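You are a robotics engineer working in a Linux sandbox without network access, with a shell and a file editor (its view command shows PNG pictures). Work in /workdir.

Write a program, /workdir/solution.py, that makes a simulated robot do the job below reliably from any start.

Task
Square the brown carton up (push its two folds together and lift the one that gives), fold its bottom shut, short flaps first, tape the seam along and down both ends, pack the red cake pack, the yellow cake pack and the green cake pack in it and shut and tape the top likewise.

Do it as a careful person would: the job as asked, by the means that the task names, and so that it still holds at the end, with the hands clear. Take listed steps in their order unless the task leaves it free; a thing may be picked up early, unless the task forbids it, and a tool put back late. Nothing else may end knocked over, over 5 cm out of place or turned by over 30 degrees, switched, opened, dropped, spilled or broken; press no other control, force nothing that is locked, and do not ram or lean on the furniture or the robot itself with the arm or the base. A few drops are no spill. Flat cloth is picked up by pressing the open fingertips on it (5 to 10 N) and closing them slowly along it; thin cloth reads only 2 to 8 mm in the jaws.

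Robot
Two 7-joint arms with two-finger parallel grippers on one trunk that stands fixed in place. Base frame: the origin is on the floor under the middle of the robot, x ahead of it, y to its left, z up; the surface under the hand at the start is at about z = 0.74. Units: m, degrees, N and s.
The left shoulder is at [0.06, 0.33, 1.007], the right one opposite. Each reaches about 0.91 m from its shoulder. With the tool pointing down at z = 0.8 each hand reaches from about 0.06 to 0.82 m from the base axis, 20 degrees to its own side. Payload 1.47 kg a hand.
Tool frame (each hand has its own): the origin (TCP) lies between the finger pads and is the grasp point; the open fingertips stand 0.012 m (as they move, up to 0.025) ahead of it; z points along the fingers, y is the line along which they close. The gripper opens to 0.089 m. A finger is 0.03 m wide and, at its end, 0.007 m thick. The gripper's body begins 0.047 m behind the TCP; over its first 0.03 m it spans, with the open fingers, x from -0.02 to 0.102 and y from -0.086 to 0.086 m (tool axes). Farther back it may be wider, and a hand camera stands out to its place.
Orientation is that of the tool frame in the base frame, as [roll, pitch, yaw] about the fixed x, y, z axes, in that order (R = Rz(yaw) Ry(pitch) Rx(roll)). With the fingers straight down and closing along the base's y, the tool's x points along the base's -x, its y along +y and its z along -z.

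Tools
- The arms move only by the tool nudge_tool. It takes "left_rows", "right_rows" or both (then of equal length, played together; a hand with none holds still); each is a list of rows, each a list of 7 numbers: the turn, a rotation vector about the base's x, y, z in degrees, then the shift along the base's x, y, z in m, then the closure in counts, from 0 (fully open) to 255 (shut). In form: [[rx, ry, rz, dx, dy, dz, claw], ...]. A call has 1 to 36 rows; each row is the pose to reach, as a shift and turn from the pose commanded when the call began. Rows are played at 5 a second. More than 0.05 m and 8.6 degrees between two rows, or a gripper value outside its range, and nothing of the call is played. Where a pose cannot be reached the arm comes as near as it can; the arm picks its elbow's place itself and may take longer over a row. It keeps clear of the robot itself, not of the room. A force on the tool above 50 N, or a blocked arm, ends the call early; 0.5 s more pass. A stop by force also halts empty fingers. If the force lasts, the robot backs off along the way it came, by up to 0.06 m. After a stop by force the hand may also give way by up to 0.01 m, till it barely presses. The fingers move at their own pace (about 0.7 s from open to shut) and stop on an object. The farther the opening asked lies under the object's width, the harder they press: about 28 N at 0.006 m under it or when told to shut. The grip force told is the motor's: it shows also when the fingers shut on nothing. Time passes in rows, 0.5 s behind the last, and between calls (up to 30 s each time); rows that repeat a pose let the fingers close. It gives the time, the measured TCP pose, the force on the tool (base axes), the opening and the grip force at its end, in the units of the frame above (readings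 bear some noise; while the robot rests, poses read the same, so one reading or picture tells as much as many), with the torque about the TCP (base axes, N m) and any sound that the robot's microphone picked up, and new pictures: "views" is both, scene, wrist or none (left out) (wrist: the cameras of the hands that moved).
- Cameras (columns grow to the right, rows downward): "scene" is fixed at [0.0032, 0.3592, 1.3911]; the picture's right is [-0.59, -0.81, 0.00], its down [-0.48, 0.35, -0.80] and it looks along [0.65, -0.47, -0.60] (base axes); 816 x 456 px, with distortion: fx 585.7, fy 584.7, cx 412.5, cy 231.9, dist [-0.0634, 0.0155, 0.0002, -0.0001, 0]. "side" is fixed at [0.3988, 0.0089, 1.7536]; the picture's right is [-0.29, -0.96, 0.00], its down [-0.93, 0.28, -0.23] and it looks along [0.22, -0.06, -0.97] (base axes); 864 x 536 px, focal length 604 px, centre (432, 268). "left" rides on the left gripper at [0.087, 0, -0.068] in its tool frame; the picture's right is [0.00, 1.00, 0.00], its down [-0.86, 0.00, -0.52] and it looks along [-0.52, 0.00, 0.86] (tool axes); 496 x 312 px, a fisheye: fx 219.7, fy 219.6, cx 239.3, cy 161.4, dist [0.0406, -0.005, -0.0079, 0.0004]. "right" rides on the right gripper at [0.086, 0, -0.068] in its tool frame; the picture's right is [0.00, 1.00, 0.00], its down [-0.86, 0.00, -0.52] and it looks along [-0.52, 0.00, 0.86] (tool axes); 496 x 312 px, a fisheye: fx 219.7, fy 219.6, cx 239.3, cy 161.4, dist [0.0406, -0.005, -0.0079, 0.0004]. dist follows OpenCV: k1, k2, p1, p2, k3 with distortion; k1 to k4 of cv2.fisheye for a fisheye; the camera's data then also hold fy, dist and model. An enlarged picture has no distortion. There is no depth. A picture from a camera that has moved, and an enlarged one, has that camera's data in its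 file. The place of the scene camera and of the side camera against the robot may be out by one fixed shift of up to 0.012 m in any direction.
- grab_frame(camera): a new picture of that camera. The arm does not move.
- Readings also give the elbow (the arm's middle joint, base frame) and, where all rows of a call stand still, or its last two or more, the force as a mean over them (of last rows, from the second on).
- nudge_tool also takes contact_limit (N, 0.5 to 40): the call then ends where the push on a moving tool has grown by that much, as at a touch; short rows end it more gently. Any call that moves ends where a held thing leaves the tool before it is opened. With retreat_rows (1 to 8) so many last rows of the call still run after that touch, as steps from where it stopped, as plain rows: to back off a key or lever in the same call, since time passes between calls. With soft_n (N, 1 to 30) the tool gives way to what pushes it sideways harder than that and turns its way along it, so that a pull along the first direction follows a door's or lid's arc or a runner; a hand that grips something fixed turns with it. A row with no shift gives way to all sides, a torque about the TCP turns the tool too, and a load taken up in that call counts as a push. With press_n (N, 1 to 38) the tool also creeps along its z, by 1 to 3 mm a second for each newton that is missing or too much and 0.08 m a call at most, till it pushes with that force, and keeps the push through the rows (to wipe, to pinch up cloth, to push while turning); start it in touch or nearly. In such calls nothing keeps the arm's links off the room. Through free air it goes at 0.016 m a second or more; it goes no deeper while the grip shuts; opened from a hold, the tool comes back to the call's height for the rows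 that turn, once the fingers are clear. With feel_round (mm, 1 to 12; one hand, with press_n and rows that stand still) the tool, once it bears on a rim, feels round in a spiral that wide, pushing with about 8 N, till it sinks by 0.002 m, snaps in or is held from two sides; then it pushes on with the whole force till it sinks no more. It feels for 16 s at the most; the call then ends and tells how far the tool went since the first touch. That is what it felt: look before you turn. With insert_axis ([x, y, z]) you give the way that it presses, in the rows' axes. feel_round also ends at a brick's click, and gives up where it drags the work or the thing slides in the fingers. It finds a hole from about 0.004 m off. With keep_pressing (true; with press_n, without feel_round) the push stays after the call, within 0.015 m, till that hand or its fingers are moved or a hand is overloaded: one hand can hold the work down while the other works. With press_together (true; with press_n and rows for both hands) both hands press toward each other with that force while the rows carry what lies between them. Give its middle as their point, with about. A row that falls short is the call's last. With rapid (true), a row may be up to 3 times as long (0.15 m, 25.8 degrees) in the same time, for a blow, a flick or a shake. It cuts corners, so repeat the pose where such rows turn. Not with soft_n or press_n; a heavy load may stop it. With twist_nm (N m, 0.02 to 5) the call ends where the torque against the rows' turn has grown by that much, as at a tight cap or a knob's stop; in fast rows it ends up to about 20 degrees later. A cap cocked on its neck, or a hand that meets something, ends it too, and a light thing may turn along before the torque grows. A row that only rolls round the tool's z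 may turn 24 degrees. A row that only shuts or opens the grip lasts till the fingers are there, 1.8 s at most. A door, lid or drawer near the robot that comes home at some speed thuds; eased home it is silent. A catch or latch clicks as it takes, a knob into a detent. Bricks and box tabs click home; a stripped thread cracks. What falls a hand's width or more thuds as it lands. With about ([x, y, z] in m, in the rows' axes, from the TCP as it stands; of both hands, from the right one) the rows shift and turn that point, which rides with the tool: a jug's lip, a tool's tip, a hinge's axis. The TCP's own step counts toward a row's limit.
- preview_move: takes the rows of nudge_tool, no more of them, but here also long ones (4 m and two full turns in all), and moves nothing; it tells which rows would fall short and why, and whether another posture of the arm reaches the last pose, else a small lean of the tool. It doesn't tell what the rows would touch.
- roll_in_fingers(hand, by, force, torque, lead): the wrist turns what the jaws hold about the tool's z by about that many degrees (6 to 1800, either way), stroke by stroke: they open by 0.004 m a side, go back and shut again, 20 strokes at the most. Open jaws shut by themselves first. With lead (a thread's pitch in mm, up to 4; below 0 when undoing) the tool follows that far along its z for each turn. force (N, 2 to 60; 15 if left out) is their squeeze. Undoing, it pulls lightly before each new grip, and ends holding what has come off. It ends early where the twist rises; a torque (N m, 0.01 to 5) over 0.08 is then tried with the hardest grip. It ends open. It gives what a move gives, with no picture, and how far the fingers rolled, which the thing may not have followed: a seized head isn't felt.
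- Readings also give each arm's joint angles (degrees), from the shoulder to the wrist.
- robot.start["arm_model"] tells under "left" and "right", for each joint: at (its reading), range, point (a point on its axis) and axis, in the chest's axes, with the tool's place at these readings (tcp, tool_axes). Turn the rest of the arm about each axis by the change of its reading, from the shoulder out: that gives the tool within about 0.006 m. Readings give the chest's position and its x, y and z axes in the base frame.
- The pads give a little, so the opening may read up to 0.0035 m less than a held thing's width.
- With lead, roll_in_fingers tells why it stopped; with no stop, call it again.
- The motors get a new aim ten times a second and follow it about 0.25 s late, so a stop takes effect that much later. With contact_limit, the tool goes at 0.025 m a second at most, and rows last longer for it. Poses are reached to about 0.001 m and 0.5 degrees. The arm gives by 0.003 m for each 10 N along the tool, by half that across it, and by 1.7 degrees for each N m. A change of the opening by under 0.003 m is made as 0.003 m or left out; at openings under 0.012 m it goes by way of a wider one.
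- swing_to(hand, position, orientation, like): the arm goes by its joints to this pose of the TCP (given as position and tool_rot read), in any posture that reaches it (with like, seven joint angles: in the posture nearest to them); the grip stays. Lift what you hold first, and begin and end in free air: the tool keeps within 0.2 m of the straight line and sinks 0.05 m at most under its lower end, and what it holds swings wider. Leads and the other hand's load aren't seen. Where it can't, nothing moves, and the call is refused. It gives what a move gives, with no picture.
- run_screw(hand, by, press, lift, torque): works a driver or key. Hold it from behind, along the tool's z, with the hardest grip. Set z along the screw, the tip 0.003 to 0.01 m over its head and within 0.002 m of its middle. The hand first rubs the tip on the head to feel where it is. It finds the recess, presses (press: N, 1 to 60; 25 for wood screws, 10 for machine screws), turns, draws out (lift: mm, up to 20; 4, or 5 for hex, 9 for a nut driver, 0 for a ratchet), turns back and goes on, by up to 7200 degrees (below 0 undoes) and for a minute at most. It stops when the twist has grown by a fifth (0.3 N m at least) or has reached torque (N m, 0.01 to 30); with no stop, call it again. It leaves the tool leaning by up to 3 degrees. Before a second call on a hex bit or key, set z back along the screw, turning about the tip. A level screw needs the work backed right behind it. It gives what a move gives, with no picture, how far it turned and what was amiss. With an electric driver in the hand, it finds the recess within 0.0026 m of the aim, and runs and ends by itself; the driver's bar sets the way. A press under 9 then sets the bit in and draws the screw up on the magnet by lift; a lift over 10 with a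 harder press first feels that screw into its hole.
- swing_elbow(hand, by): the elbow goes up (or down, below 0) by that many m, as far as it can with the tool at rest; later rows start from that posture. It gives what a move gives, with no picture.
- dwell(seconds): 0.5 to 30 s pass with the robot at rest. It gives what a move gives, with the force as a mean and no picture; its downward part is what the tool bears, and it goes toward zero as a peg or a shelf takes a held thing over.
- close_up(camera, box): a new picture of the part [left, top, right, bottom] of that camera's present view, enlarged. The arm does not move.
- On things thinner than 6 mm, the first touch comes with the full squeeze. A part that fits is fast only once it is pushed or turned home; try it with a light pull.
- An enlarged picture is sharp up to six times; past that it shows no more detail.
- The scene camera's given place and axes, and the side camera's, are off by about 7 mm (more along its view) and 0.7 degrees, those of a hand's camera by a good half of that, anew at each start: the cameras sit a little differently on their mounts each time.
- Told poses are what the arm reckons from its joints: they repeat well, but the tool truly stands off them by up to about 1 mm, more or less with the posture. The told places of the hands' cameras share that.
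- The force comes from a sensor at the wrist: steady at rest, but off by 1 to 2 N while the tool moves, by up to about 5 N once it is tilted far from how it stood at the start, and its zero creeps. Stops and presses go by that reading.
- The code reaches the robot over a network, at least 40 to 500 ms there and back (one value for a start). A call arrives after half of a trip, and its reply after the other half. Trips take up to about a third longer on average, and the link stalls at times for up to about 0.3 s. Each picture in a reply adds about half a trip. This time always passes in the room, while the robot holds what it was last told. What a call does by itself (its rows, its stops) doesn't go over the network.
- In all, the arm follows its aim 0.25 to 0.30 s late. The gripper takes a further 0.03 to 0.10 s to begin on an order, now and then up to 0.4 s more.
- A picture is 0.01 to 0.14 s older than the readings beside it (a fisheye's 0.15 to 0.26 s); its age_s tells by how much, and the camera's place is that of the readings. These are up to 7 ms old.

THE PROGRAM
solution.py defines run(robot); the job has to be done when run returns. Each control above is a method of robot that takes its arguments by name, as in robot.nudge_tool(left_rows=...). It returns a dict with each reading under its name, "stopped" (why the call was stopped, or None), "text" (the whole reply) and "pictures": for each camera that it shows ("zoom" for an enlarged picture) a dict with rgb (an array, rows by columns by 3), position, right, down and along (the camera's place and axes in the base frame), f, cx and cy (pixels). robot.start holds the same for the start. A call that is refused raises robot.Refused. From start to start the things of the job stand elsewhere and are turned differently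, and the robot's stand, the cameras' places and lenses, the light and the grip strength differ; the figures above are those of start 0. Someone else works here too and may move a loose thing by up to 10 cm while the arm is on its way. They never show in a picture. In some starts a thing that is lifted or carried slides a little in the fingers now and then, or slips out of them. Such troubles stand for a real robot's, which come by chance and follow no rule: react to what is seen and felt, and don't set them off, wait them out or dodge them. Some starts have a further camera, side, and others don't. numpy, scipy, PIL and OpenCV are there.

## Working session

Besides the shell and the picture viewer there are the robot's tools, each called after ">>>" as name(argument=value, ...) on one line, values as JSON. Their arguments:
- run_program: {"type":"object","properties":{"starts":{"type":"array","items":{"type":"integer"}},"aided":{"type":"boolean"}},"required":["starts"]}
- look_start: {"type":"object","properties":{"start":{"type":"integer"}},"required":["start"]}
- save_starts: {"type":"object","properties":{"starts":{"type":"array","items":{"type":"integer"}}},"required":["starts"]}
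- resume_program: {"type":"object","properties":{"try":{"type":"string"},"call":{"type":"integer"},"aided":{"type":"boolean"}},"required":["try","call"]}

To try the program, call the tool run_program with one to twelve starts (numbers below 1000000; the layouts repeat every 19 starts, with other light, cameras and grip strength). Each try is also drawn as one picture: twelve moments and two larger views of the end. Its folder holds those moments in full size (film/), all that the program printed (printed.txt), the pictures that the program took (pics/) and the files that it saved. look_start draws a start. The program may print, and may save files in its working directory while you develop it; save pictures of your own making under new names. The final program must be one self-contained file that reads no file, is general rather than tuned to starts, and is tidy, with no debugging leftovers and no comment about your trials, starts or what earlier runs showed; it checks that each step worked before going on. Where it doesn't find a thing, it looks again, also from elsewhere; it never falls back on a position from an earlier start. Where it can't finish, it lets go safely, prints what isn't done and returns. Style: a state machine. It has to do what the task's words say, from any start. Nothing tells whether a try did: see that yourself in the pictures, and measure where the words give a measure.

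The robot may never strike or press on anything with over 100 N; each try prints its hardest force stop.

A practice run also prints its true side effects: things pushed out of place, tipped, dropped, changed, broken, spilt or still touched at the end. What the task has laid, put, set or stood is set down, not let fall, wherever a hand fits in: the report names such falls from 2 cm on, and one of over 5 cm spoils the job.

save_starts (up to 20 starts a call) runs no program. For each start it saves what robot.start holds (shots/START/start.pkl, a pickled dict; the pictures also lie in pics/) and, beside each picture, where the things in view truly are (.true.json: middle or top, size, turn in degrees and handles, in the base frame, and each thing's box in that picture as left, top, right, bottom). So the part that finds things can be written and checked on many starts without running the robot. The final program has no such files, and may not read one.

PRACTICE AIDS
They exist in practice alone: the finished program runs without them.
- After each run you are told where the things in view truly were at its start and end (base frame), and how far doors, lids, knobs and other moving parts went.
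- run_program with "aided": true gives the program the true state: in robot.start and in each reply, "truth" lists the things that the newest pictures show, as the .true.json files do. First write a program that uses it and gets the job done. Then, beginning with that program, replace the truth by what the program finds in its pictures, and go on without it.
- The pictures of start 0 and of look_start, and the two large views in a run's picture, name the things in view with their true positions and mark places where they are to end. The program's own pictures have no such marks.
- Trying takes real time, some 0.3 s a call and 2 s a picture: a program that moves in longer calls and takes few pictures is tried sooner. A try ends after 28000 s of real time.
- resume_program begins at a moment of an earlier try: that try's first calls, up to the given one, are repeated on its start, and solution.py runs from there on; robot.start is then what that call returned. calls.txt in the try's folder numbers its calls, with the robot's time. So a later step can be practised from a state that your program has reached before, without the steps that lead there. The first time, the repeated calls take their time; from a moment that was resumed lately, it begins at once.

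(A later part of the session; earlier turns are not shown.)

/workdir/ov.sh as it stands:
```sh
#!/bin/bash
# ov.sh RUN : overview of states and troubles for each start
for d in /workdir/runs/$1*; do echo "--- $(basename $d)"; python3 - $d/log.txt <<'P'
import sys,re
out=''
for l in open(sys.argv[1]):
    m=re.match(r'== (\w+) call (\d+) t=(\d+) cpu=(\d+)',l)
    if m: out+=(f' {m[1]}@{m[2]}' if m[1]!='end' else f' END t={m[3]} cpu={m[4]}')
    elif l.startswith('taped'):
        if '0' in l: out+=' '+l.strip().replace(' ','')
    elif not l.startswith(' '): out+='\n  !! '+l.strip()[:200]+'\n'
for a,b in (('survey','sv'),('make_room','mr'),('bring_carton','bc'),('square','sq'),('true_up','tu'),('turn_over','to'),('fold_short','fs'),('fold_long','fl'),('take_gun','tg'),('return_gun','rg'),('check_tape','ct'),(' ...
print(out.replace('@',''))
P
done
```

>>> run_program(starts=[7,8,10,11,13,14,15,18,5], aided=true)

```text
start 7: the program ran to its end; ended at 1439 s after 809 calls; force stops 0; side effects: none; picture: runs/052_start7/film.png
truly, at the start (base frame, m): brown carton middle [0.611, -0.088, 0.742], turned -104.0 degrees; red cake pack middle [0.493, 0.194, 0.759], turned -112.0 degrees; brown carton inside top [0.572, -0.078, 0.823], turned -104.0 degrees; yellow cake pack middle [0.662, 0.262, 0.759], turned 179.0 degrees; green cake pack middle [0.697, 0.181, 0.759], turned 174.0 degrees; brown carton back bottom flap middle [0.487, -0.221, 0.751], turned to 0.0 degrees (shut 90.0, open 0.0); brown carton right bottom flap middle [0.485, -0.247, 0.745], turned to -0.0 degrees (shut 90.0, open 0.0); brown carton front bottom flap middle [0.527, -0.066, 0.742], turned to 0.0 degrees (shut 90.0, open 0.0); brown carton left bottom flap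 middle [0.537, -0.043, 0.748], turned to 0.0 degrees (shut 90.0, open 0.0); brown carton back wall middle [0.571, -0.243, 0.751], turned to 178.0 degrees (shut 90.0, open 0.0); brown carton right wall middle [0.565, -0.267, 0.745], turned to 2.0 degrees (shut 90.0, open 0.0); brown carton left wall middle [0.617, -0.063, 0.748], turned to 2.0 degrees (shut 90.0, open 0.0); brown carton back top flap middle [0.655, -0.264, 0.751], turned to 0.0 degrees (shut 90.0, open 0.0); brown carton right top flap middle [0.645, -0.287, 0.745], turned to -0.0 degrees (shut 90.0, open 0.0); brown carton left top flap middle [0.697, -0.084, 0.748], turned to 0.0 degrees (shut 90.0, open 0.0); brown carton front top flap middle [0.694, -0.109, 0.742], turned to 0.0 degrees (shut 90.0, open 0.0)
truly, at the end (base frame, m): brown carton middle [0.626, -0.093, 0.787], turned -71.0 degrees; red cake pack middle [0.581, -0.19, 0.766], turned -161.0 degrees; brown carton inside top [0.549, -0.119, 0.748], turned -71.0 degrees; yellow cake pack middle [0.522, -0.047, 0.766], turned -161.0 degrees; green cake pack middle [0.547, -0.12, 0.766], turned -161.0 degrees; brown carton left top flap middle [0.528, -0.057, 0.829], turned to 90.0 degrees (shut 90.0, open 0.0); brown carton right top flap middle [0.57, -0.182, 0.829], turned to 90.0 degrees (shut 90.0, open 0.0); brown carton left wall middle [0.515, -0.018, 0.787], turned to 89.6 degrees (shut 90.0, open 0.0); brown carton right wall middle [0.583, -0.221, 0.787], turned to 89.6 degrees (shut 90.0, open 0.0); brown carton back top flap middle [0.51, -0.133, 0.833], turned to 90.3 degrees (shut 90.0, open 0.0); brown carton front top flap middle [0.588, -0.106, 0.833], turned to 90.3 degrees (shut 90.0, open 0.0); brown carton back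 wall middle [0.471, -0.146, 0.787], turned to 90.4 degrees (shut 90.0, open 0.0); brown carton left bottom flap middle [0.528, -0.057, 0.745], turned to 89.7 degrees (shut 90.0, open 0.0); brown carton back bottom flap middle [0.51, -0.133, 0.742], turned to 90.0 degrees (shut 90.0, open 0.0); brown carton front bottom flap middle [0.588, -0.106, 0.742], turned to 90.0 degrees (shut 90.0, open 0.0); blue tape gun middle [0.607, -0.489, 0.769], turned -15.0 degrees
truly, parts that move: brown carton back bottom flap turns from 90 (shut) to 0 (open) degrees: 0 at the start, -19.9 to 90.3 on the way, 90 at the end; brown carton right bottom flap turns from 90 (shut) to 0 (open) degrees: -0 at the start, -0 to 124 on the way, 89.7 at the end; brown carton front bottom flap turns from 90 (shut) to 0 (open) degrees: 0 at the start, 0 to 90.3 on the way, 90 at the end; brown carton left bottom flap turns from 90 (shut) to 0 (open) degrees: 0 at the start, 0 to 118.2 on the way, 89.7 at the end; brown carton back wall turns from 90 (shut) to 0 (open) degrees: 178 at the start, 45 to 178 on the way, 90.4 at the end; brown carton right wall turns from 90 (shut) to 0 (open) degrees: 2 at the start, 2 to 135 on the way, 89.6 at the end; brown carton left wall turns from 90 (shut) to 0 (open) degrees: 2 at the start, 2 to 135 on the way, 89.6 at the end; brown carton back top flap turns from 90 (shut) to 0 (open) degrees: 0 at the start, -46.9 to 90.3 on the way, 90.3 at the end

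start 8: the program ran to its end; ended at 1376 s after 808 calls; force stops 0; side effects: none; picture: runs/052_start8/film.png
truly, at the start (base frame, m): brown carton middle [0.46, -0.169, 0.742], turned -76.0 degrees; red cake pack middle [0.443, 0.039, 0.759], turned -107.0 degrees; brown carton inside top [0.422, -0.178, 0.823], turned -76.0 degrees; yellow cake pack middle [0.556, 0.036, 0.759], turned -109.0 degrees; green cake pack middle [0.781, 0.057, 0.759], turned -73.0 degrees; brown carton left bottom flap middle [0.374, -0.164, 0.748], turned to 0.0 degrees (shut 90.0, open 0.0); brown carton left wall middle [0.454, -0.144, 0.748], turned to 2.0 degrees (shut 90.0, open 0.0); brown carton front bottom flap middle [0.376, -0.189, 0.742], turned to 0.0 degrees (shut 90.0, open 0.0); brown carton left top flap middle [0.534, -0.125, 0.748], turned to 0.0 degrees (shut 90.0, open 0.0); brown carton back bottom flap middle [0.414, -0.344, 0.751], turned to 0.0 degrees (shut 90.0, open 0.0); brown carton back wall middle [0.497, -0.324, 0.751], turned to 178.0 degrees (shut 90.0, open 0.0); brown carton front top flap middle [0.544, -0.149, 0.742], turned to 0.0 degrees (shut 90.0, open 0.0); brown carton right bottom flap middle [0.423, -0.368, 0.745], turned to -0.0 degrees (shut 90.0, open 0.0); brown carton right wall middle [0.503, -0.349, 0.745], turned to 2.0 degrees (shut 90.0, open 0.0); brown carton back top flap middle [0.581, -0.304, 0.751], turned to 0.0 degrees (shut 90.0, open 0.0)
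truly, at the end (base frame, m): brown carton middle [0.583, -0.086, 0.787], turned -65.0 degrees; red cake pack middle [0.543, -0.19, 0.766], turned -155.0 degrees; brown carton inside top [0.509, -0.121, 0.748], turned -65.0 degrees; yellow cake pack middle [0.475, -0.052, 0.766], turned -155.0 degrees; green cake pack middle [0.509, -0.122, 0.766], turned 25.0 degrees; brown carton left top flap middle [0.481, -0.061, 0.829], turned to 90.0 degrees (shut 90.0, open 0.0); brown carton right top flap middle [0.537, -0.181, 0.829], turned to 90.0 degrees (shut 90.0, open 0.0); brown carton left wall middle [0.464, -0.024, 0.787], turned to 89.9 degrees (shut 90.0, open 0.0); brown carton back top flap middle [0.471, -0.138, 0.833], turned to 90.2 degrees (shut 90.0, open 0.0); brown carton front top flap middle [0.546, -0.104, 0.833], turned to 90.3 degrees (shut 90.0, open 0.0); brown carton right wall middle [0.554, -0.218, 0.787], turned to 89.9 degrees (shut 90.0, open 0.0); brown carton back wall middle [0.435, -0.155, 0.787], turned to 90.1 degrees (shut 90.0, open 0.0); brown carton left bottom flap middle [0.481, -0.061, 0.745], turned to 89.7 degrees (shut 90.0, open 0.0); brown carton back bottom flap middle [0.471, -0.138, 0.742], turned to 90.0 degrees (shut 90.0, open 0.0); brown carton front bottom flap middle [0.546, -0.104, 0.742], turned to 90.0 degrees (shut 90.0, open 0.0); leaflet middle [0.848, -0.254, 0.873], turned -94.0 degrees
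truly, parts that move: brown carton left bottom flap turns from 90 (shut) to 0 (open) degrees: 0 at the start, 0 to 121.1 on the way, 89.7 at the end; brown carton left wall turns from 90 (shut) to 0 (open) degrees: 2 at the start, 2 to 135 on the way, 89.9 at the end; brown carton front bottom flap turns from 90 (shut) to 0 (open) degrees: 0 at the start, 0 to 90.3 on the way, 90 at the end; brown carton left top flap turns from 90 (shut) to 0 (open) degrees: 0 at the start, 0 to 115.4 on the way, 90 at the end; brown carton back bottom flap turns from 90 (shut) to 0 (open) degrees: 0 at the start, -18.1 to 90.3 on the way, 90 at the end; brown carton back wall turns from 90 (shut) to 0 (open) degrees: 178 at the start, 45 to 178 on the way, 90.1 at the end; brown carton front top flap turns from 90 (shut) to 0 (open) degrees: 0 at the start, -40.5 to 90.3 on the way, 90.3 at the end; brown carton right bottom flap turns from 90 (shut) to 0 (open) degrees: -0 at the start, -0 to 123.2 on the way, 89.7 at the end

start 10: the program ran to its end; ended at 1382 s after 860 calls; force stops 0; side effects: none; picture: runs/052_start10/film.png
truly, at the start (base frame, m): brown carton middle [0.495, -0.132, 0.742], turned -22.0 degrees; red cake pack middle [0.407, 0.19, 0.759], turned 179.0 degrees; brown carton inside top [0.48, -0.169, 0.823], turned -22.0 degrees; yellow cake pack middle [0.399, 0.062, 0.759], turned -86.0 degrees; green cake pack middle [0.648, 0.099, 0.759], turned 130.0 degrees; brown carton left bottom flap middle [0.441, -0.199, 0.748], turned to 0.0 degrees (shut 90.0, open 0.0); brown carton front bottom flap middle [0.463, -0.212, 0.742], turned to 0.0 degrees (shut 90.0, open 0.0); brown carton left wall middle [0.472, -0.123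, 0.748], turned to 2.0 degrees (shut 90.0, open 0.0); brown carton back bottom flap middle [0.611, -0.273, 0.751], turned to 0.0 degrees (shut 90.0, open 0.0); brown carton left top flap middle [0.503, -0.047, 0.748], turned to 0.0 degrees (shut 90.0, open 0.0); brown carton back wall middle [0.643, -0.193, 0.751], turned to 178.0 degrees (shut 90.0, open 0.0); brown carton front top flap middle [0.528, -0.052, 0.742], turned to 0.0 degrees (shut 90.0, open 0.0); brown carton back top flap middle [0.676, -0.113, 0.751], turned to 0.0 degrees (shut 90.0, open 0.0); blue tape gun middle [0.59, -0.49, 0.769], turned 10.0 degrees
truly, at the end (base frame, m): brown carton middle [0.538, -0.096, 0.787], turned -74.0 degrees; red cake pack middle [0.492, -0.19, 0.766], turned -163.0 degrees; brown carton inside top [0.46, -0.119, 0.748], turned -74.0 degrees; yellow cake pack middle [0.438, -0.046, 0.766], turned -163.0 degrees; green cake pack middle [0.458, -0.122, 0.766], turned -164.0 degrees; brown carton left top flap middle [0.442, -0.056, 0.829], turned to 90.0 degrees (shut 90.0, open 0.0); brown carton right top flap middle [0.478, -0.183, 0.829], turned to 90.0 degrees (shut 90.0, open 0.0); brown carton back top flap middle [0.42, -0.132, 0.833], turned to 90.3 degrees (shut 90.0, open 0.0); brown carton front top flap middle [0.499, -0.107, 0.833], turned to 90.3 degrees (shut 90.0, open 0.0); brown carton left wall middle [0.43, -0.017, 0.787], turned to 89.3 degrees (shut 90.0, open 0.0); brown carton right wall middle [0.489, -0.222, 0.787], turned to 89.3 degrees (shut 90.0, open 0.0); brown carton back wall middle [0.381, -0.143, 0.787], turned to 90.7 degrees (shut 90.0, open 0.0); brown carton left bottom flap middle [0.442, -0.056, 0.745], turned to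 89.7 degrees (shut 90.0, open 0.0); brown carton back bottom flap middle [0.42, -0.132, 0.742], turned to 90.0 degrees (shut 90.0, open 0.0); brown carton front bottom flap middle [0.499, -0.107, 0.742], turned to 90.0 degrees (shut 90.0, open 0.0); blue tape gun middle [0.594, -0.488, 0.769], turned 10.0 degrees
truly, parts that move: brown carton left bottom flap turns from 90 (shut) to 0 (open) degrees: 0 at the start, 0 to 118.6 on the way, 89.7 at the end; brown carton front bottom flap turns from 90 (shut) to 0 (open) degrees: 0 at the start, 0 to 90.3 on the way, 90 at the end; brown carton left wall turns from 90 (shut) to 0 (open) degrees: 2 at the start, 2 to 135 on the way, 89.3 at the end; brown carton back bottom flap turns from 90 (shut) to 0 (open) degrees: 0 at the start, -25.7 to 90.3 on the way, 90 at the end; brown carton left top flap turns from 90 (shut) to 0 (open) degrees: 0 at the start, 0 to 114.4 on the way, 90 at the end; brown carton back wall turns from 90 (shut) to 0 (open) degrees: 178 at the start, 45 to 178 on the way, 90.7 at the end; brown carton front top flap turns from 90 (shut) to 0 (open) degrees: 0 at the start, -45.4 to 90.3 on the way, 90.3 at the end; brown carton back top flap turns from 90 (shut) to 0 (open) degrees: 0 at the start, -53.2 to 90.3 on the way, 90.3 at the end

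start 11: the program ran to its end; ended at 1181 s after 729 calls; force stops 0; side effects: none; picture: runs/052_start11/film.png
truly, at the start (base frame, m): brown carton middle [0.516, -0.253, 0.742], turned -75.0 degrees; red cake pack middle [0.475, 0.22, 0.759], turned -20.0 degrees; brown carton inside top [0.478, -0.263, 0.823], turned -75.0 degrees; yellow cake pack middle [0.634, -0.013, 0.759], turned -73.0 degrees; green cake pack middle [0.425, -0.033, 0.759], turned -165.0 degrees; brown carton left bottom flap middle [0.43, -0.249, 0.748], turned to 0.0 degrees (shut 90.0, open 0.0); brown carton front bottom flap middle [0.433, -0.274, 0.742], turned to 0.0 degrees (shut 90.0, open 0.0); brown carton left wall middle [0.51, -0.228, 0.748], turned to 2.0 degrees (shut 90.0, open 0.0); brown carton left top flap middle [0.59, -0.208, 0.748], turned to 0.0 degrees (shut 90.0, open 0.0); brown carton back bottom flap middle [0.473, -0.429, 0.751], turned to 0.0 degrees (shut 90.0, open 0.0); brown carton front top flap middle [0.6, -0.231, 0.742], turned to 0.0 degrees (shut 90.0, open 0.0); brown carton back wall middle [0.556, -0.407, 0.751], turned to 178.0 degrees (shut 90.0, open 0.0); brown carton back top flap middle [0.64, -0.386, 0.751], turned to 0.0 degrees (shut 90.0, open 0.0)
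truly, at the end (base frame, m): brown carton middle [0.524, -0.111, 0.787], turned -74.0 degrees; red cake pack middle [0.473, -0.209, 0.766], turned -162.0 degrees; brown carton inside top [0.446, -0.134, 0.748], turned -74.0 degrees; yellow cake pack middle [0.426, -0.062, 0.766], turned 18.0 degrees; green cake pack middle [0.448, -0.137, 0.766], turned -163.0 degrees; brown carton right top flap middle [0.464, -0.2, 0.829], turned to 90.0 degrees (shut 90.0, open 0.0); brown carton left top flap middle [0.429, -0.073, 0.829], turned to 90.0 degrees (shut 90.0, open 0.0); brown carton right wall middle [0.477, -0.239, 0.787], turned to 88.1 degrees (shut 90.0, open 0.0); brown carton left wall middle [0.416, -0.034, 0.787], turned to 88.1 degrees (shut 90.0, open 0.0); brown carton back top flap middle [0.408, -0.151, 0.833], turned to 90.3 degrees (shut 90.0, open 0.0); brown carton front top flap middle [0.485, -0.122, 0.833], turned to 90.3 degrees (shut 90.0, open 0.0); brown carton back wall middle [0.369, -0.162, 0.787], turned to 91.9 degrees (shut 90.0, open 0.0); brown carton left bottom flap middle [0.429, -0.073, 0.745], turned to 89.7 degrees (shut 90.0, open 0.0); brown carton back bottom flap middle [0.408, -0.151, 0.742], turned to 90.0 degrees (shut 90.0, open 0.0); brown carton front bottom flap middle [0.485, -0.122, 0.742], turned to 90.0 degrees (shut 90.0, open 0.0); blue tape gun middle [0.633, -0.602, 0.769], turned 17.0 degrees
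truly, parts that move: brown carton left bottom flap turns from 90 (shut) to 0 (open) degrees: 0 at the start, -0.4 to 115.6 on the way, 89.7 at the end; brown carton front bottom flap turns from 90 (shut) to 0 (open) degrees: 0 at the start, 0 to 90.3 on the way, 90 at the end; brown carton left wall turns from 90 (shut) to 0 (open) degrees: 2 at the start, 2 to 135 on the way, 88.1 at the end; brown carton left top flap turns from 90 (shut) to 0 (open) degrees: 0 at the start, 0 to 114.6 on the way, 90 at the end; brown carton back bottom flap turns from 90 (shut) to 0 (open) degrees: 0 at the start, 0 to 90.3 on the way, 90 at the end; brown carton front top flap turns from 90 (shut) to 0 (open) degrees: 0 at the start, -53.4 to 90.3 on the way, 90.3 at the end; brown carton back wall turns from 90 (shut) to 0 (open) degrees: 178 at the start, 45 to 178 on the way, 91.9 at the end; brown carton back top flap turns from 90 (shut) to 0 (open) degrees: 0 at the start, -43.4 to 90.3 on the way, 90.3 at the end

start 13: the program ran to its end; ended at 1280 s after 794 calls; force stops 0; side effects: none; picture: runs/052_start13/film.png
truly, at the start (base frame, m): brown carton middle [0.678, -0.198, 0.742], turned -76.0 degrees; red cake pack middle [0.493, 0.042, 0.759], turned 147.0 degrees; brown carton inside top [0.639, -0.207, 0.823], turned -76.0 degrees; yellow cake pack middle [0.661, 0.105, 0.759], turned -113.0 degrees; green cake pack middle [0.806, 0.07, 0.759], turned 41.0 degrees; brown carton back bottom flap middle [0.632, -0.374, 0.751], turned to 0.0 degrees (shut 90.0, open 0.0); brown carton front bottom flap middle [0.594, -0.218, 0.742], turned to 0.0 degrees (shut 90.0, open 0.0); brown carton left bottom flap middle [0.592,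 -0.193, 0.748], turned to 0.0 degrees (shut 90.0, open 0.0); brown carton back wall middle [0.715, -0.353, 0.751], turned to 178.0 degrees (shut 90.0, open 0.0); brown carton left wall middle [0.672, -0.173, 0.748], turned to 2.0 degrees (shut 90.0, open 0.0); brown carton back top flap middle [0.799, -0.333, 0.751], turned to 0.0 degrees (shut 90.0, open 0.0); brown carton left top flap middle [0.752, -0.154, 0.748], turned to 0.0 degrees (shut 90.0, open 0.0); brown carton front top flap middle [0.761, -0.177, 0.742], turned to 0.0 degrees (shut 90.0, open 0.0); blue tape gun middle [0.673, -0.569, 0.769], turned 1.0 degrees
truly, at the end (base frame, m): brown carton middle [0.632, -0.115, 0.787], turned -69.0 degrees; red cake pack middle [0.586, -0.215, 0.766], turned -159.0 degrees; brown carton inside top [0.556, -0.144, 0.748], turned -69.0 degrees; yellow cake pack middle [0.53, -0.072, 0.766], turned -159.0 degrees; green cake pack middle [0.555, -0.145, 0.766], turned 21.0 degrees; brown carton left top flap middle [0.532, -0.083, 0.829], turned to 90.0 degrees (shut 90.0, open 0.0); brown carton right top flap middle [0.58, -0.206, 0.829], turned to 90.0 degrees (shut 90.0, open 0.0); brown carton left wall middle [0.517, -0.045, 0.787], turned to 89.9 degrees (shut 90.0, open 0.0); brown carton right wall middle [0.594, -0.244, 0.787], turned to 89.9 degrees (shut 90.0, open 0.0); brown carton back top flap middle [0.517, -0.159, 0.833], turned to 90.3 degrees (shut 90.0, open 0.0); brown carton front top flap middle [0.594, -0.129, 0.833], turned to 90.3 degrees (shut 90.0, open 0.0); brown carton back wall middle [0.479, -0.174, 0.787], turned to 90.1 degrees (shut 90.0, open 0.0); brown carton left bottom flap middle [0.532, -0.083, 0.745], turned to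 89.7 degrees (shut 90.0, open 0.0); brown carton back bottom flap middle [0.517, -0.159, 0.742], turned to 90.0 degrees (shut 90.0, open 0.0); brown carton front bottom flap middle [0.594, -0.129, 0.742], turned to 90.0 degrees (shut 90.0, open 0.0); blue tape gun middle [0.675, -0.57, 0.769], turned 0.0 degrees
truly, parts that move: brown carton back bottom flap turns from 90 (shut) to 0 (open) degrees: 0 at the start, -11.7 to 90.3 on the way, 90 at the end; brown carton front bottom flap turns from 90 (shut) to 0 (open) degrees: 0 at the start, 0 to 90.3 on the way, 90 at the end; brown carton left bottom flap turns from 90 (shut) to 0 (open) degrees: 0 at the start, 0 to 122.9 on the way, 89.7 at the end; brown carton back wall turns from 90 (shut) to 0 (open) degrees: 178 at the start, 45 to 178 on the way, 90.1 at the end; brown carton left wall turns from 90 (shut) to 0 (open) degrees: 2 at the start, 2 to 135 on the way, 89.9 at the end; brown carton back top flap turns from 90 (shut) to 0 (open) degrees: 0 at the start, -51.9 to 90.3 on the way, 90.3 at the end; brown carton left top flap turns from 90 (shut) to 0 (open) degrees: 0 at the start, 0 to 115.5 on the way, 90 at the end; brown carton front top flap turns from 90 (shut) to 0 (open) degrees: 0 at the start, -44.9 to 90.3 on the way, 90.3 at the end

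start 14: the program ran to its end; ended at 474 s after 234 calls; force stops 0; side effects: none; picture: runs/052_start14/film.png
truly, at the start (base frame, m): brown carton middle [0.646, -0.049, 0.742], turned -98.0 degrees; red cake pack middle [0.542, 0.239, 0.759], turned -134.0 degrees; brown carton inside top [0.606, -0.043, 0.823], turned -98.0 degrees; yellow cake pack middle [0.683, 0.209, 0.759], turned -100.0 degrees; green cake pack middle [0.882, 0.217, 0.759], turned -105.0 degrees; brown carton back bottom flap middle [0.538, -0.195, 0.751], turned to 0.0 degrees (shut 90.0, open 0.0); brown carton front bottom flap middle [0.56, -0.037, 0.742], turned to 0.0 degrees (shut 90.0, open 0.0); brown carton left bottom flap middle [0.567, -0.013, 0.748], turned to 0.0 degrees (shut 90.0, open 0.0); brown carton back wall middle [0.623, -0.207, 0.751], turned to 178.0 degrees (shut 90.0, open 0.0); brown carton left wall middle [0.649, -0.024, 0.748], turned to 2.0 degrees (shut 90.0, open 0.0); brown carton back top flap middle [0.708, -0.219, 0.751], turned to 0.0 degrees (shut 90.0, open 0.0); brown carton front top flap middle [0.731, -0.061, 0.742], turned to 0.0 degrees (shut 90.0, open 0.0); brown carton left top flap middle [0.731, -0.036, 0.748], turned to 0.0 degrees (shut 90.0, open 0.0)
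truly, at the end (base frame, m): brown carton middle [0.547, -0.195, 0.866], turned -29.0 degrees; red cake pack middle [0.542, 0.239, 0.759], turned -134.0 degrees; brown carton inside top [0.587, -0.124, 0.906], turned -29.0 degrees; yellow cake pack middle [0.683, 0.209, 0.759], turned -100.0 degrees; green cake pack middle [0.882, 0.217, 0.759], turned -105.0 degrees; brown carton front bottom flap middle [0.563, -0.167, 0.936], turned to 53.2 degrees (shut 90.0, open 0.0); brown carton left bottom flap middle [0.531, -0.094, 0.909], turned to 88.8 degrees (shut 90.0, open 0.0); brown carton back bottom flap middle [0.624, -0.071, 0.949], turned to 25.0 degrees (shut 90.0, open 0.0); brown carton right bottom flap middle [0.648, -0.157, 0.909], turned to 88.2 degrees (shut 90.0, open 0.0); brown carton left wall middle [0.497, -0.073, 0.866], turned to 87.6 degrees (shut 90.0, open 0.0); brown carton right wall middle [0.683, -0.178, 0.866], turned to 87.6 degrees (shut 90.0, open 0.0); brown carton back wall middle [0.633, -0.056, 0.866], turned to 92.4 degrees (shut 90.0, open 0.0); brown carton left top flap middle [0.497, -0.073, 0.784], turned to 0.1 degrees (shut 90.0, open 0.0); brown carton front top flap middle [0.548, -0.192, 0.78], turned to 4.4 degrees (shut 90.0, open 0.0); brown carton right top flap middle [0.683, -0.178, 0.784], turned to -0.0 degrees (shut 90.0, open 0.0); brown carton back top flap middle [0.633, -0.056, 0.78], turned to 0.1 degrees (shut 90.0, open 0.0)
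truly, parts that move: brown carton back bottom flap turns from 90 (shut) to 0 (open) degrees: 0 at the start, -12.1 to 53.1 on the way, 25 at the end; brown carton front bottom flap turns from 90 (shut) to 0 (open) degrees: 0 at the start, 0 to 90.3 on the way, 53.2 at the end; brown carton left bottom flap turns from 90 (shut) to 0 (open) degrees: 0 at the start, 0 to 123 on the way, 88.8 at the end; brown carton back wall turns from 90 (shut) to 0 (open) degrees: 178 at the start, 45 to 178 on the way, 92.4 at the end; brown carton left wall turns from 90 (shut) to 0 (open) degrees: 2 at the start, 2 to 135 on the way, 87.6 at the end; brown carton back top flap turns from 90 (shut) to 0 (open) degrees: 0 at the start, 0 to 6.2 on the way, 0.1 at the end; brown carton front top flap turns from 90 (shut) to 0 (open) degrees: 0 at the start, -2.3 to 15.2 on the way, 4.4 at the end; brown carton left top flap turns from 90 (shut) to 0 (open) degrees: 0 at the start, 0 to 0.1 on the way, 0.1 at the end

start 15: the program ran to its end; ended at 1270 s after 747 calls; force stops 0; side effects: none; picture: runs/052_start15/film.png
truly, at the start (base frame, m): brown carton middle [0.52, -0.198, 0.742], turned -94.0 degrees; red cake pack middle [0.495, -0.014, 0.759], turned -176.0 degrees; brown carton inside top [0.481, -0.195, 0.823], turned -94.0 degrees; yellow cake pack middle [0.548, 0.11, 0.759], turned 83.0 degrees; green cake pack middle [0.773, 0.119, 0.759], turned -114.0 degrees; brown carton left bottom flap middle [0.44, -0.167, 0.748], turned to 0.0 degrees (shut 90.0, open 0.0); brown carton front bottom flap middle [0.434, -0.192, 0.742], turned to 0.0 degrees (shut 90.0, open 0.0); brown carton back bottom flap middle [0.422, -0.351,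 0.751], turned to 0.0 degrees (shut 90.0, open 0.0); brown carton left wall middle [0.522, -0.173, 0.748], turned to 2.0 degrees (shut 90.0, open 0.0); brown carton right bottom flap middle [0.424, -0.377, 0.745], turned to -0.0 degrees (shut 90.0, open 0.0); brown carton back wall middle [0.508, -0.358, 0.751], turned to 178.0 degrees (shut 90.0, open 0.0); brown carton right wall middle [0.506, -0.383, 0.745], turned to 2.0 degrees (shut 90.0, open 0.0); brown carton left top flap middle [0.604, -0.179, 0.748], turned to 0.0 degrees (shut 90.0, open 0.0); brown carton front top flap middle [0.606, -0.205, 0.742], turned to 0.0 degrees (shut 90.0, open 0.0); brown carton back top flap middle [0.594, -0.364, 0.751], turned to 0.0 degrees (shut 90.0, open 0.0); brown carton right top flap middle [0.589, -0.389, 0.745], turned to -0.0 degrees (shut 90.0, open 0.0)
truly, at the end (base frame, m): brown carton middle [0.582, -0.088, 0.787], turned -18.0 degrees; red cake pack middle [0.632, -0.18, 0.766], turned -109.0 degrees; brown carton inside top [0.556, -0.166, 0.748], turned -18.0 degrees; yellow cake pack middle [0.494, -0.135, 0.766], turned 71.0 degrees; green cake pack middle [0.573, -0.158, 0.765], turned -108.0 degrees; brown carton left top flap middle [0.493, -0.145, 0.829], turned to 90.0 degrees (shut 90.0, open 0.0); brown carton back top flap middle [0.543, -0.205, 0.833], turned to 90.3 degrees (shut 90.0, open 0.0); brown carton front top flap middle [0.569, -0.127, 0.833], turned to 90.3 degrees (shut 90.0, open 0.0); brown carton right top flap middle [0.619, -0.186, 0.829], turned to 90.0 degrees (shut 90.0, open 0.0); brown carton left wall middle [0.455, -0.132, 0.787], turned to 90.0 degrees (shut 90.0, open 0.0); brown carton back wall middle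 [0.53, -0.243, 0.787], turned to 90.0 degrees (shut 90.0, open 0.0); brown carton right wall middle [0.658, -0.2, 0.787], turned to 90.0 degrees (shut 90.0, open 0.0); brown carton left bottom flap middle [0.493, -0.145, 0.745], turned to 89.7 degrees (shut 90.0, open 0.0); brown carton back bottom flap middle [0.543, -0.205, 0.742], turned to 90.0 degrees (shut 90.0, open 0.0); brown carton front bottom flap middle [0.569, -0.127, 0.742], turned to 90.0 degrees (shut 90.0, open 0.0); leaflet middle [0.902, -0.257, 0.873], turned -89.0 degrees
truly, parts that move: brown carton left bottom flap turns from 90 (shut) to 0 (open) degrees: 0 at the start, 0 to 121 on the way, 89.7 at the end; brown carton front bottom flap turns from 90 (shut) to 0 (open) degrees: 0 at the start, 0 to 90.3 on the way, 90 at the end; brown carton back bottom flap turns from 90 (shut) to 0 (open) degrees: 0 at the start, -19 to 90.3 on the way, 90 at the end; brown carton left wall turns from 90 (shut) to 0 (open) degrees: 2 at the start, 2 to 135 on the way, 90 at the end; brown carton right bottom flap turns from 90 (shut) to 0 (open) degrees: -0 at the start, -0 to 123.6 on the way, 89.7 at the end; brown carton back wall turns from 90 (shut) to 0 (open) degrees: 178 at the start, 45 to 178 on the way, 90 at the end; brown carton right wall turns from 90 (shut) to 0 (open) degrees: 2 at the start, 2 to 135 on the way, 90 at the end; brown carton left top flap turns from 90 (shut) to 0 (open) degrees: 0 at the start, 0 to 115.4 on the way, 90 at the end

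start 18: the program ran to its end; ended at 694 s after 393 calls; force stops 0; side effects: none; picture: runs/052_start18/film.png
truly, at the start (base frame, m): brown carton middle [0.613, -0.194, 0.742], turned -73.0 degrees; red cake pack middle [0.548, 0.057, 0.759], turned 66.0 degrees; brown carton inside top [0.575, -0.206, 0.823], turned -73.0 degrees; yellow cake pack middle [0.725, 0.021, 0.759], turned 19.0 degrees; green cake pack middle [0.701, 0.201, 0.759], turned -115.0 degrees; brown carton front bottom flap middle [0.53, -0.22, 0.742], turned to 0.0 degrees (shut 90.0, open 0.0); brown carton left bottom flap middle [0.527, -0.195, 0.748], turned to 0.0 degrees (shut 90.0, open 0.0); brown carton back bottom flap middle [0.578, -0.372, 0.751], turned to 0.0 degrees (shut 90.0, open 0.0); brown carton left wall middle [0.605, -0.17, 0.748], turned to 2.0 degrees (shut 90.0, open 0.0); brown carton back wall middle [0.66, -0.347, 0.751], turned to 178.0 degrees (shut 90.0, open 0.0); brown carton left top flap middle [0.684, -0.146, 0.748], turned to 0.0 degrees (shut 90.0, open 0.0); brown carton front top flap middle [0.695, -0.168, 0.742], turned to 0.0 degrees (shut 90.0, open 0.0); brown carton back top flap middle [0.743, -0.321, 0.751], turned to 0.0 degrees (shut 90.0, open 0.0); blue tape gun middle [0.677, -0.544, 0.769], turned 1.0 degrees
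truly, at the end (base frame, m): brown carton middle [0.506, -0.23, 0.866], turned -65.0 degrees; red cake pack middle [0.548, 0.057, 0.759], turned 66.0 degrees; brown carton inside top [0.581, -0.195, 0.906], turned -65.0 degrees; yellow cake pack middle [0.725, 0.021, 0.759], turned 19.0 degrees; green cake pack middle [0.701, 0.201, 0.759], turned -115.0 degrees; brown carton left bottom flap middle [0.553, -0.138, 0.909], turned to 88.4 degrees (shut 90.0, open 0.0); brown carton front bottom flap middle [0.536, -0.216, 0.937], turned to 53.0 degrees (shut 90.0, open 0.0); brown carton back bottom flap middle [0.627, -0.178, 0.937], turned to 52.9 degrees (shut 90.0, open 0.0); brown carton left wall middle [0.536, -0.1, 0.866], turned to 88.5 degrees (shut 90.0, open 0.0); brown carton right bottom flap middle [0.61, -0.257, 0.909], turned to 88.4 degrees (shut 90.0, open 0.0); brown carton back wall middle [0.656, -0.164, 0.866], turned to 91.5 degrees (shut 90.0, open 0.0); brown carton right wall middle [0.627, -0.294, 0.866], turned to 88.5 degrees (shut 90.0, open 0.0); brown carton left top flap middle [0.536, -0.1, 0.784], turned to 0.0 degrees (shut 90.0, open 0.0); brown carton front top flap middle [0.508, -0.23, 0.78], turned to 2.0 degrees (shut 90.0, open 0.0); brown carton back top flap middle [0.655, -0.165, 0.78], turned to 2.0 degrees (shut 90.0, open 0.0); brown carton right top flap middle [0.627, -0.294, 0.784], turned to -0.0 degrees (shut 90.0, open 0.0)
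truly, parts that move: brown carton front bottom flap turns from 90 (shut) to 0 (open) degrees: 0 at the start, 0 to 90.3 on the way, 53 at the end; brown carton left bottom flap turns from 90 (shut) to 0 (open) degrees: 0 at the start, 0 to 123.3 on the way, 88.4 at the end; brown carton back bottom flap turns from 90 (shut) to 0 (open) degrees: 0 at the start, 0 to 90.3 on the way, 52.9 at the end; brown carton left wall turns from 90 (shut) to 0 (open) degrees: 2 at the start, 2 to 135 on the way, 88.5 at the end; brown carton back wall turns from 90 (shut) to 0 (open) degrees: 178 at the start, 45 to 178 on the way, 91.5 at the end; brown carton left top flap turns from 90 (shut) to 0 (open) degrees: 0 at the start, 0 to 0 on the way, 0 at the end; brown carton front top flap turns from 90 (shut) to 0 (open) degrees: 0 at the start, -0.8 to 9.1 on the way, 2 at the end; brown carton back top flap turns from 90 (shut) to 0 (open) degrees: 0 at the start, -0.2 to 3.2 on the way, 2 at the end

start 5: the program ran to its end; ended at 1326 s after 689 calls; force stops 0; side effects: none; picture: runs/052_start5/film.png
truly, at the start (base frame, m): brown carton middle [0.473, -0.105, 0.742], turned -49.0 degrees; red cake pack middle [0.358, 0.261, 0.759], turned 76.0 degrees; brown carton inside top [0.443, -0.131, 0.823], turned -49.0 degrees; yellow cake pack middle [0.488, 0.196, 0.759], turned -111.0 degrees; green cake pack middle [0.647, 0.263, 0.759], turned 25.0 degrees; brown carton left wall middle [0.456, -0.086, 0.748], turned to 2.0 degrees (shut 90.0, open 0.0); brown carton left bottom flap middle [0.394, -0.141, 0.748], turned to 0.0 degrees (shut 90.0, open 0.0); brown carton left top flap middle [0.518, -0.032, 0.748], turned to 0.0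 degrees (shut 90.0, open 0.0); brown carton front bottom flap middle [0.408, -0.162, 0.742], turned to 0.0 degrees (shut 90.0, open 0.0); brown carton front top flap middle [0.538, -0.049, 0.742], turned to 0.0 degrees (shut 90.0, open 0.0); brown carton back wall middle [0.578, -0.226, 0.751], turned to 178.0 degrees (shut 90.0, open 0.0); brown carton back bottom flap middle [0.513, -0.283, 0.751], turned to 0.0 degrees (shut 90.0, open 0.0); brown carton back top flap middle [0.643, -0.169, 0.751], turned to 0.0 degrees (shut 90.0, open 0.0); brown carton right bottom flap middle [0.532, -0.299, 0.745], turned to -0.0 degrees (shut 90.0, open 0.0)
truly, at the end (base frame, m): brown carton middle [0.517, -0.09, 0.787], turned -66.0 degrees; red cake pack middle [0.478, -0.19, 0.766], turned 24.0 degrees; yellow cake pack middle [0.409, -0.053, 0.766], turned -156.0 degrees; green cake pack middle [0.443, -0.122, 0.766], turned 24.0 degrees; brown carton right top flap middle [0.47, -0.182, 0.829], turned to 90.0 degrees (shut 90.0, open 0.0); brown carton left top flap middle [0.415, -0.062, 0.829], turned to 90.0 degrees (shut 90.0, open 0.0); brown carton right wall middle [0.486, -0.22, 0.787], turned to 90.7 degrees (shut 90.0, open 0.0); brown carton left wall middle [0.398, -0.025, 0.787], turned to 90.7 degrees (shut 90.0, open 0.0); brown carton back top flap middle [0.404, -0.138, 0.833], turned to 90.3 degrees (shut 90.0, open 0.0); brown carton front top flap middle [0.48, -0.106, 0.833], turned to 90.3 degrees (shut 90.0, open 0.0); brown carton back wall middle [0.367, -0.155, 0.787], turned to 89.3 degrees (shut 90.0, open 0.0); brown carton left bottom flap middle [0.415, -0.062, 0.745], turned to 89.7 degrees (shut 90.0, open 0.0); brown carton back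 bottom flap middle [0.404, -0.138, 0.742], turned to 90.0 degrees (shut 90.0, open 0.0); blue tape gun middle [0.464, -0.519, 0.769], turned 17.0 degrees
truly, parts that move: brown carton left wall turns from 90 (shut) to 0 (open) degrees: 2 at the start, 2 to 135 on the way, 90.7 at the end; brown carton left bottom flap turns from 90 (shut) to 0 (open) degrees: 0 at the start, -0.3 to 116.1 on the way, 89.7 at the end; brown carton left top flap turns from 90 (shut) to 0 (open) degrees: 0 at the start, 0 to 114.1 on the way, 90 at the end; brown carton front bottom flap turns from 90 (shut) to 0 (open) degrees: 0 at the start, 0 to 90.3 on the way, 90 at the end; brown carton front top flap turns from 90 (shut) to 0 (open) degrees: 0 at the start, -66.2 to 90.3 on the way, 90.3 at the end; brown carton back wall turns from 90 (shut) to 0 (open) degrees: 178 at the start, 45 to 178 on the way, 89.3 at the end; brown carton back bottom flap turns from 90 (shut) to 0 (open) degrees: 0 at the start, 0 to 90.3 on the way, 90 at the end; brown carton back top flap turns from 90 (shut) to 0 (open) degrees: 0 at the start, -34.8 to 90.3 on the way, 90.3 at the end
```

```bash
cd /workdir && ./ov.sh 052 | cut -c1-520
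```

```text
--- 052_start10
 sv0 mr30 mr47 bc47 bc65 bc78 bc91 sq91 tu117 tu138 to144 fs163 fl186 tg222 tape243 rg308 ct322 to336
  !! turn_over: the left arm cannot swing there
 recover344 ts345 ct353 to358
  !! turn_over: the left arm cannot swing there
 recover366 ts367 ct376 to381 to411 sf431 sf456 ts463 ts485 sf494 cp497 pack502 pack523 pack542 cp567 pp574 cp588 pack597 cp623 pp630 cp647 pack659 cp687 fs694 fl712 tg749 tape773
  !! tape: the right hand did not meet what it was to press on
 recover826 ts838 ct848 taped[111111111111001111]
  !! Not done: the tape is not seen to stick all along its way

  !! The carton is packed, and taped at both ends.
 END t=1382 cpu=207
--- 052_start11
 sv0 mr30 mr46 bc46 bc63 sq63 tu95 tu118 to124 fs146 fl168 tg207 tape230 rg292 ct308 to318 to351 sf370 sf393 cp401 pack408 cp438 pp444 cp457 pack466 cp495 pp502 cp520 pack532 cp558 fs564 fl581 tg613 tape637 rg705 ct719
  !! The carton is packed, and taped at both ends.
 END t=1180 cpu=134
--- 052_start13
 sv0 mr31 mr49 bc49 bc69 bc82 sq82 tu107 tu130 to136 fs154 fl176 tg213
  !! take_gun: a long flap stands up again
 recover221 ts221 fl226 tg257 tape281 rg341 ct354 to366 to398 sf419 sf444 cp453 pack462 cp493 pp500 cp513 pack522 cp547 pp554 cp570 pack580 pack599 cp623 fs630 fl649 tg683 tape705 rg766 ct780
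  !! The carton is packed, and taped at both ends.
 END t=1279 cpu=159
--- 052_start14
 sv0 mr31 bc31 bc52 bc70 sq70 tu100 tu120 to126 fs146 fl168 tg209
  !! take_gun: the arms have no clear way along the seam
 recover220 ts220
  !! take_stock: the right arm has no clear way for the next move
 recover225 ts225
  !! take_stock: the right arm has no clear way for the next move
 recover228 ts228
  !! take_stock: the right arm has no clear way for the next move
 recover231 ts231
  !! take_stock: the right arm has no clear way for the next move

  !! Not done: shutting and taping its bottom, packing the red pack, packing the yellow pack, packing the green pack, shutting and taping its top
 END t=472 cpu=79
--- 052_start15
 sv0 mr31 mr46 bc46 bc68 sq68 tu98 tu120 to126 fs145 fl166 tg205 tape226 rg281 ct297 to308 to337 sf356 sf379 cp388 pack393 cp422 pp429 cp442 pack452 cp475 pp482 cp498 pack510 pack528 cp552 fs559 fl577 tg612 tape637 rg703
  !! return_gun: the left arm cannot swing there
 recover704 ts720
  !! take_stock: the right arm has no clear way for the next move
 recover731 ts731
  !! take_stock: the right arm has no clear way for the next move
 recover736 ts736
  !! take_stock: the right arm has no clear way for the next move
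 recover739 ts739
  !! take_stock: the right arm has no clear way for the next move

  !! Not done: shutting and taping its top
 END t=1270 cpu=164
--- 052_start18
 sv0 mr30 bc30 bc49 bc65 bc82 sq82 tu117 tu139 to145 fs164 fl186 tg228 tape251
  !! tape: stopped (right hand): the held thing left the tool; the commanded pose is now the measured one
 recover257 find_gun258 fetch_gun272 find_gun293 ts307 tg314 tape330
  !! tape: stopped (right hand): the held thing left the tool; the commanded pose is now the measured one
 recover337 find_gun338
  !! find_gun: the tape gun is not to be seen
 recover351 find_gun351
  !! find_gun: the tape gun is not to be seen
 recover365 find_gun365
  !! find_gun: the tape gun is not to be seen
 recover379 find_gun379
  !! find_gun: the tape gun is not to be seen

  !! Not done: shutting and taping its bottom, packing the red pack, packing the yellow pack, packing the green pack, shutting and taping its top, seeing to what has slipped
 END t=694 cpu=91
--- 052_start5
 sv0 mr31 bc31 bc48 sq48 tu73 tu97 to103 fs125 fl148 tg179 tape202 rg259 ct274 to287 to318 sf336 sf361 cp370 pack375 cp405 pp412 cp426 pack435 cp458 pp465 cp481 pack493 cp518 fs525 fl542 tg579 tape603 rg665 ct679
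  !! The carton is packed, and taped at both ends.
 END t=1324 cpu=125
--- 052_start7
 sv0 mr31 bc31 bc51 bc67 sq67 tu100 tu125 to131 fs151 fl173 tg212 tape236 rg294 ct306 to314 to346 sf369 sf396 cp406 pack417 cp446 pp453 cp467 pack477 pack494
  !! pack: the carton has moved
 recover513 ts524 sf532 cp537 pack542 cp573 pp580 cp598 pack609 cp636 fs643 fl660 tg698 tape719 rg782 ct796
  !! The carton is packed, and taped at both ends.
 END t=1439 cpu=163
--- 052_start8
 sv0 mr30 mr48 mr63 bc63 bc80 sq80 tu106 tu126 to132 fs154 fl178 tg216 tape238 rg297 ct310
  !! check_tape: the carton is not seen shut
 recover318 ts318 ts341 ct351 to356 to386 sf406 sf431 cp438 pack443 cp467 pp474 cp487 pack497 cp521 pp528 cp544 pack557 pack578
  !! pack: the green pack is not where it was
 recover588 ts589 sf596 cp599 pack604 cp633 fs639 fl657 tg694 tape718 rg785 ct799
  !! The carton is packed, and taped at both ends.
 END t=1375 cpu=174
```

```bash
cd /workdir && awk '/== tape call 637/,/== take_stock call 731/' runs/052_start15/log.txt | grep -v "fit [ryg]" | sed 's/ nudge//; s/red\[.*//' | cut -c1-170 | tail -62
```

```text
      [673] t=1147 R[ 0.527 -0.296  1.05 ] F[-0.2 -0.1  2.6] w0.0220 g22 
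      [674] t=1150 R[ 0.496 -0.225  1.062] F[-0.4 -1.2  5.6] w0.0220 g22 heard=rip, rip
      [675] t=1151 R[ 0.496 -0.225  1.062] F[-0.2 -0.7  3.3] w0.0220 g21 
      [676] t=1153 L[ 0.432 -0.078  0.878] F[-0.1  0.3  1.1] w0.0549 g0 stopped=stopped in row 4 (left hand): the held thing left the tool; the commanded pose is now the 
      [677] t=1154 L[ 0.429 -0.071  0.898] F[0.3 0.5 0.9] w0.0549 g0 
      [678] swing left [-11.  13.  57. 130.  -3.  20. -20.] -> [-23.   3.  69. 126.  12.  30. -30.] 1.3s gaps -0.002 0.057 
      [680] swing left [-20.   3.  66. 126.  13.  30. -31.] -> [-28.  65.  73. 105.   0.  35. -86.] 3.0s gaps 0.011 0.055 
      [681] t=1160 L[ 0.523 -0.094  0.899] F[-0.4  0.5  1.1] w0.0108 g0 
      [682] t=1161 L[ 0.512 -0.098  0.863] F[0.1 0.5 1.2] w0.0108 g0 
      [683] t=1162 L[ 0.512 -0.098  0.86 ] F[-1.3  2.4  6.4] w0.0104 g0 
      [684] t=1163 L[ 0.512 -0.098  0.86 ] F[-3.   5.4 15.4] w0.0108 g0 
      [685] t=1164 L[ 0.512 -0.098  0.86 ] F[-4.2  7.7 21.9] w0.0116 g2 
      [686] t=1166 R[ 0.496 -0.225  1.062] F[ 0.3 -0.3  2.5] w0.0220 g22 
      [687] t=1170 R[ 0.455 -0.132  1.062] F[ 0.1 -1.3  4.7] w0.0220 g22 heard=rip, rip
      [688] t=1174 R[ 0.41  -0.031  1.043] F[-0.4 -0.4  5.1] w0.0220 g22 heard=rip, rip, rip
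      [689] t=1174 R[ 0.41  -0.031  1.043] F[-0.1 -1.4  2. ] w0.0220 g22 
      [690] t=1175 R[ 0.409 -0.03   1.043] F[-0.5 -0.3  3.5] w0.0220 g21 
      [691] t=1179 R[0.373 0.053 1.013] F[ 0.1 -0.9  5.2] w0.0224 g22 heard=rip, rip
      [692] t=1180 R[0.373 0.054 1.013] F[ 0.5 -1.2  3.6] w0.0224 g22 
      [693] t=1183 R[0.365 0.074 1.003] F[-0.6 -0.7 -3.1] w0.0220 g22 
      [694] t=1184 R[0.367 0.069 1.003] F[-0.7 -0.4 -3.2] w0.0220 g22 
      [695] t=1185 R[0.368 0.066 1.003] F[-0.6 -0.3 -3.4] w0.0220 g22 
      [696] t=1186 R[0.369 0.063 1.003] F[-0.9  1.8 -3.5] w0.0220 g22 
      [697] t=1187 R[0.37  0.06  1.003] F[-1.5  3.6 -3.2] w0.0224 g22 heard=rip
      [698] t=1188 R[0.371 0.058 1.003] F[-2.4  4.2 -2.9] w0.0224 g22 
      [699] t=1189 R[0.372 0.057 1.004] F[-2.1  4.9 -2.8] w0.0227 g22 
      [700] t=1191 R[0.372 0.057 0.961] F[-1.8  3.9 -2.5] w0.0231 g22 heard=rip, snap, rip
      [701] t=1192 R[0.372 0.057 0.96 ] F[-1.7  4.1 -2.3] w0.0231 g21 
      [702] t=1194 R[0.373 0.057 0.99 ] F[-2.2  3.2 -3.5] w0.0231 g22 heard=snap, rip
      [703] t=1195 L[ 0.523 -0.093  0.9  ] F[-0.1  0.4  0.9] w0.0096 g0 
== return_gun call 703 t=1195 cpu=135
      refused swing_to left: it found no way there; nothing moved
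      [704] swing t=1197 L[0.526 0.027 0.828] F[ 0.3 -0.9  2.7] w0.0092 g0 heard=snap
      refused swing_to left: it found no way there; nothing moved
      refused swing_to left: it found no way there; nothing moved
      [704] swing left [-28.  45.  56. 109.   1.  44. -92.] -> [-26.  25.  39. 114.   1.  53. -97.] 0.0s gaps 0.043 0.036 GOT [-28.  45.  56. 109.   1.  44. -92.]
      [704] swing left [-28.  64.  72. 105.   0.  35. -86.] -> [-26.  25.  39. 114.   1.  53. -97.] 1.6s gaps -0.004 0.028 GOT [-28.  45.  56. 109.   1.  44. -92.]
      [704] swing left [-28.  64.  72. 105.   0.  35. -86.] -> [ -24.  -14.    6.  122.    2.   71. -108.] 1.6s gaps -0.004 0.028 GOT [-28.  45.  56. 109.   1.  44. -92.]
return_gun: the left arm cannot swing there
== recover call 704 t=1197 cpu=135
      [705] t=1200 L[0.53  0.037 0.92 ] F[0.2 0.5 1. ] w0.0096 g0 R[0.362 0.058 1.08 ] F[-0.5 -0.5 -3. ] w0.0220 g22 
      [708] swing right [-27.  15.  74. 143.  87. -52.   1.] -> [-49.  21.  64. 132.  59. -29. -40.] 1.8s gaps 0.037 0.148 GOT [-45.  18.  59. 133.  57. -27. -37.]
      refused swing_to right: it found no way there; nothing moved
      [710] swing right [-45.  18.  59. 133.  57. -27. -37.] -> [-45.   3.  55. 140.  87.  -6. -66.] 3.0s gaps 0.038 0.204 GOT [-44.   4.  55. 139.  92.  -7. -71.]
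      refused swing_to right: it found no way there; nothing moved
   true [716] C[ 0.556 -0.166  0.787] O[ 0.556 -0.166] yaw -18.3 up [-0.  1.  0.] tilt 0.0 th 90.0 bb=90 bt=90 fb=90 ft=90 lb=90 lt=90 rb=90 rt=90 
   feel [-0.003  0.002 -0.074  0.002] q0.81/83
      [717] t=1223 R[ 0.583 -0.581  0.787] F[-0.3 -0.7 -3.3] w0.0220 g22 
      [718] t=1225 R[ 0.583 -0.581  0.771] F[-0.3 -0.6 -2. ] w0.0220 g22 stopped=stopped in row 7 (right hand): the force on the tool changed by as much as was asked; the
      [719] t=1227 R[ 0.583 -0.582  0.77 ] F[-0.4 -0.3  0.6] w0.0468 g0 
      [720] t=1229 R[ 0.584 -0.581  0.871] F[-0.4 -0.5  0.7] w0.0468 g0 
== take_stock call 720 t=1229 cpu=139
      [725] t=1238 R[ 0.471 -0.301  1.049] F[-0.4 -0.6  1. ] w0.0888 g0 
      [727] swing left [-34.  38.  64. 106.   4.  55. -88.] -> [ -45.   16.  111.  114.  -32.   59. -132.] 2.7s gaps 0.089 0.074 GOT [ -42.   19.  109.  114.  -35.   60. 
      [728] t=1242 L[ 0.355 -0.099  1.048] F[-0.2  0.6  0.8] w0.0888 g0 
   true [730, 731] C[ 0.556 -0.166  0.787] O[ 0.556 -0.166] yaw -18.4 up [-0.  1.  0.] tilt 0.0 th 90.0 bb=90 bt=90 fb=90 ft=90 lb=90 lt=90 rb=90 rt=90 
   fit Gun[ 0.657 -0.564][-4.903  0.     0.     0.   ] q0.69/66
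   fit Carton[ 0.555 -0.166][-18.7  89.9  90.4  84.9  86.6  89.6] q0.92/269
    plan left (63, 20, -1) [1.  0.9 1.5 1.5] [ 14.  45.  60. 111. -81.  72. -90.]
take_stock: the right arm has no clear way for the next move
== recover call 731 t=1244 cpu=145
== take_stock call 731 t=1244 cpu=145
```

```bash
cd /workdir && grep -h "short=" runs/052_*/log.txt | cut -c1-330 | head -20; grep -n "\[702\]" runs/052_start15/log.txt; sed -n '/^70[0-3]\b/p' runs/052_start15/calls.txt | cut -c1-400
```

```text
596:      [702] nudge t=1194 R[0.373 0.057 0.99 ] F[-2.2  3.2 -3.5] w0.0231 g22 heard=snap, rip
700 1191.4 s nudge_tool
701 1192.4 s nudge_tool
702 1193.7 s nudge_tool
703 1195.3 s nudge_tool
```

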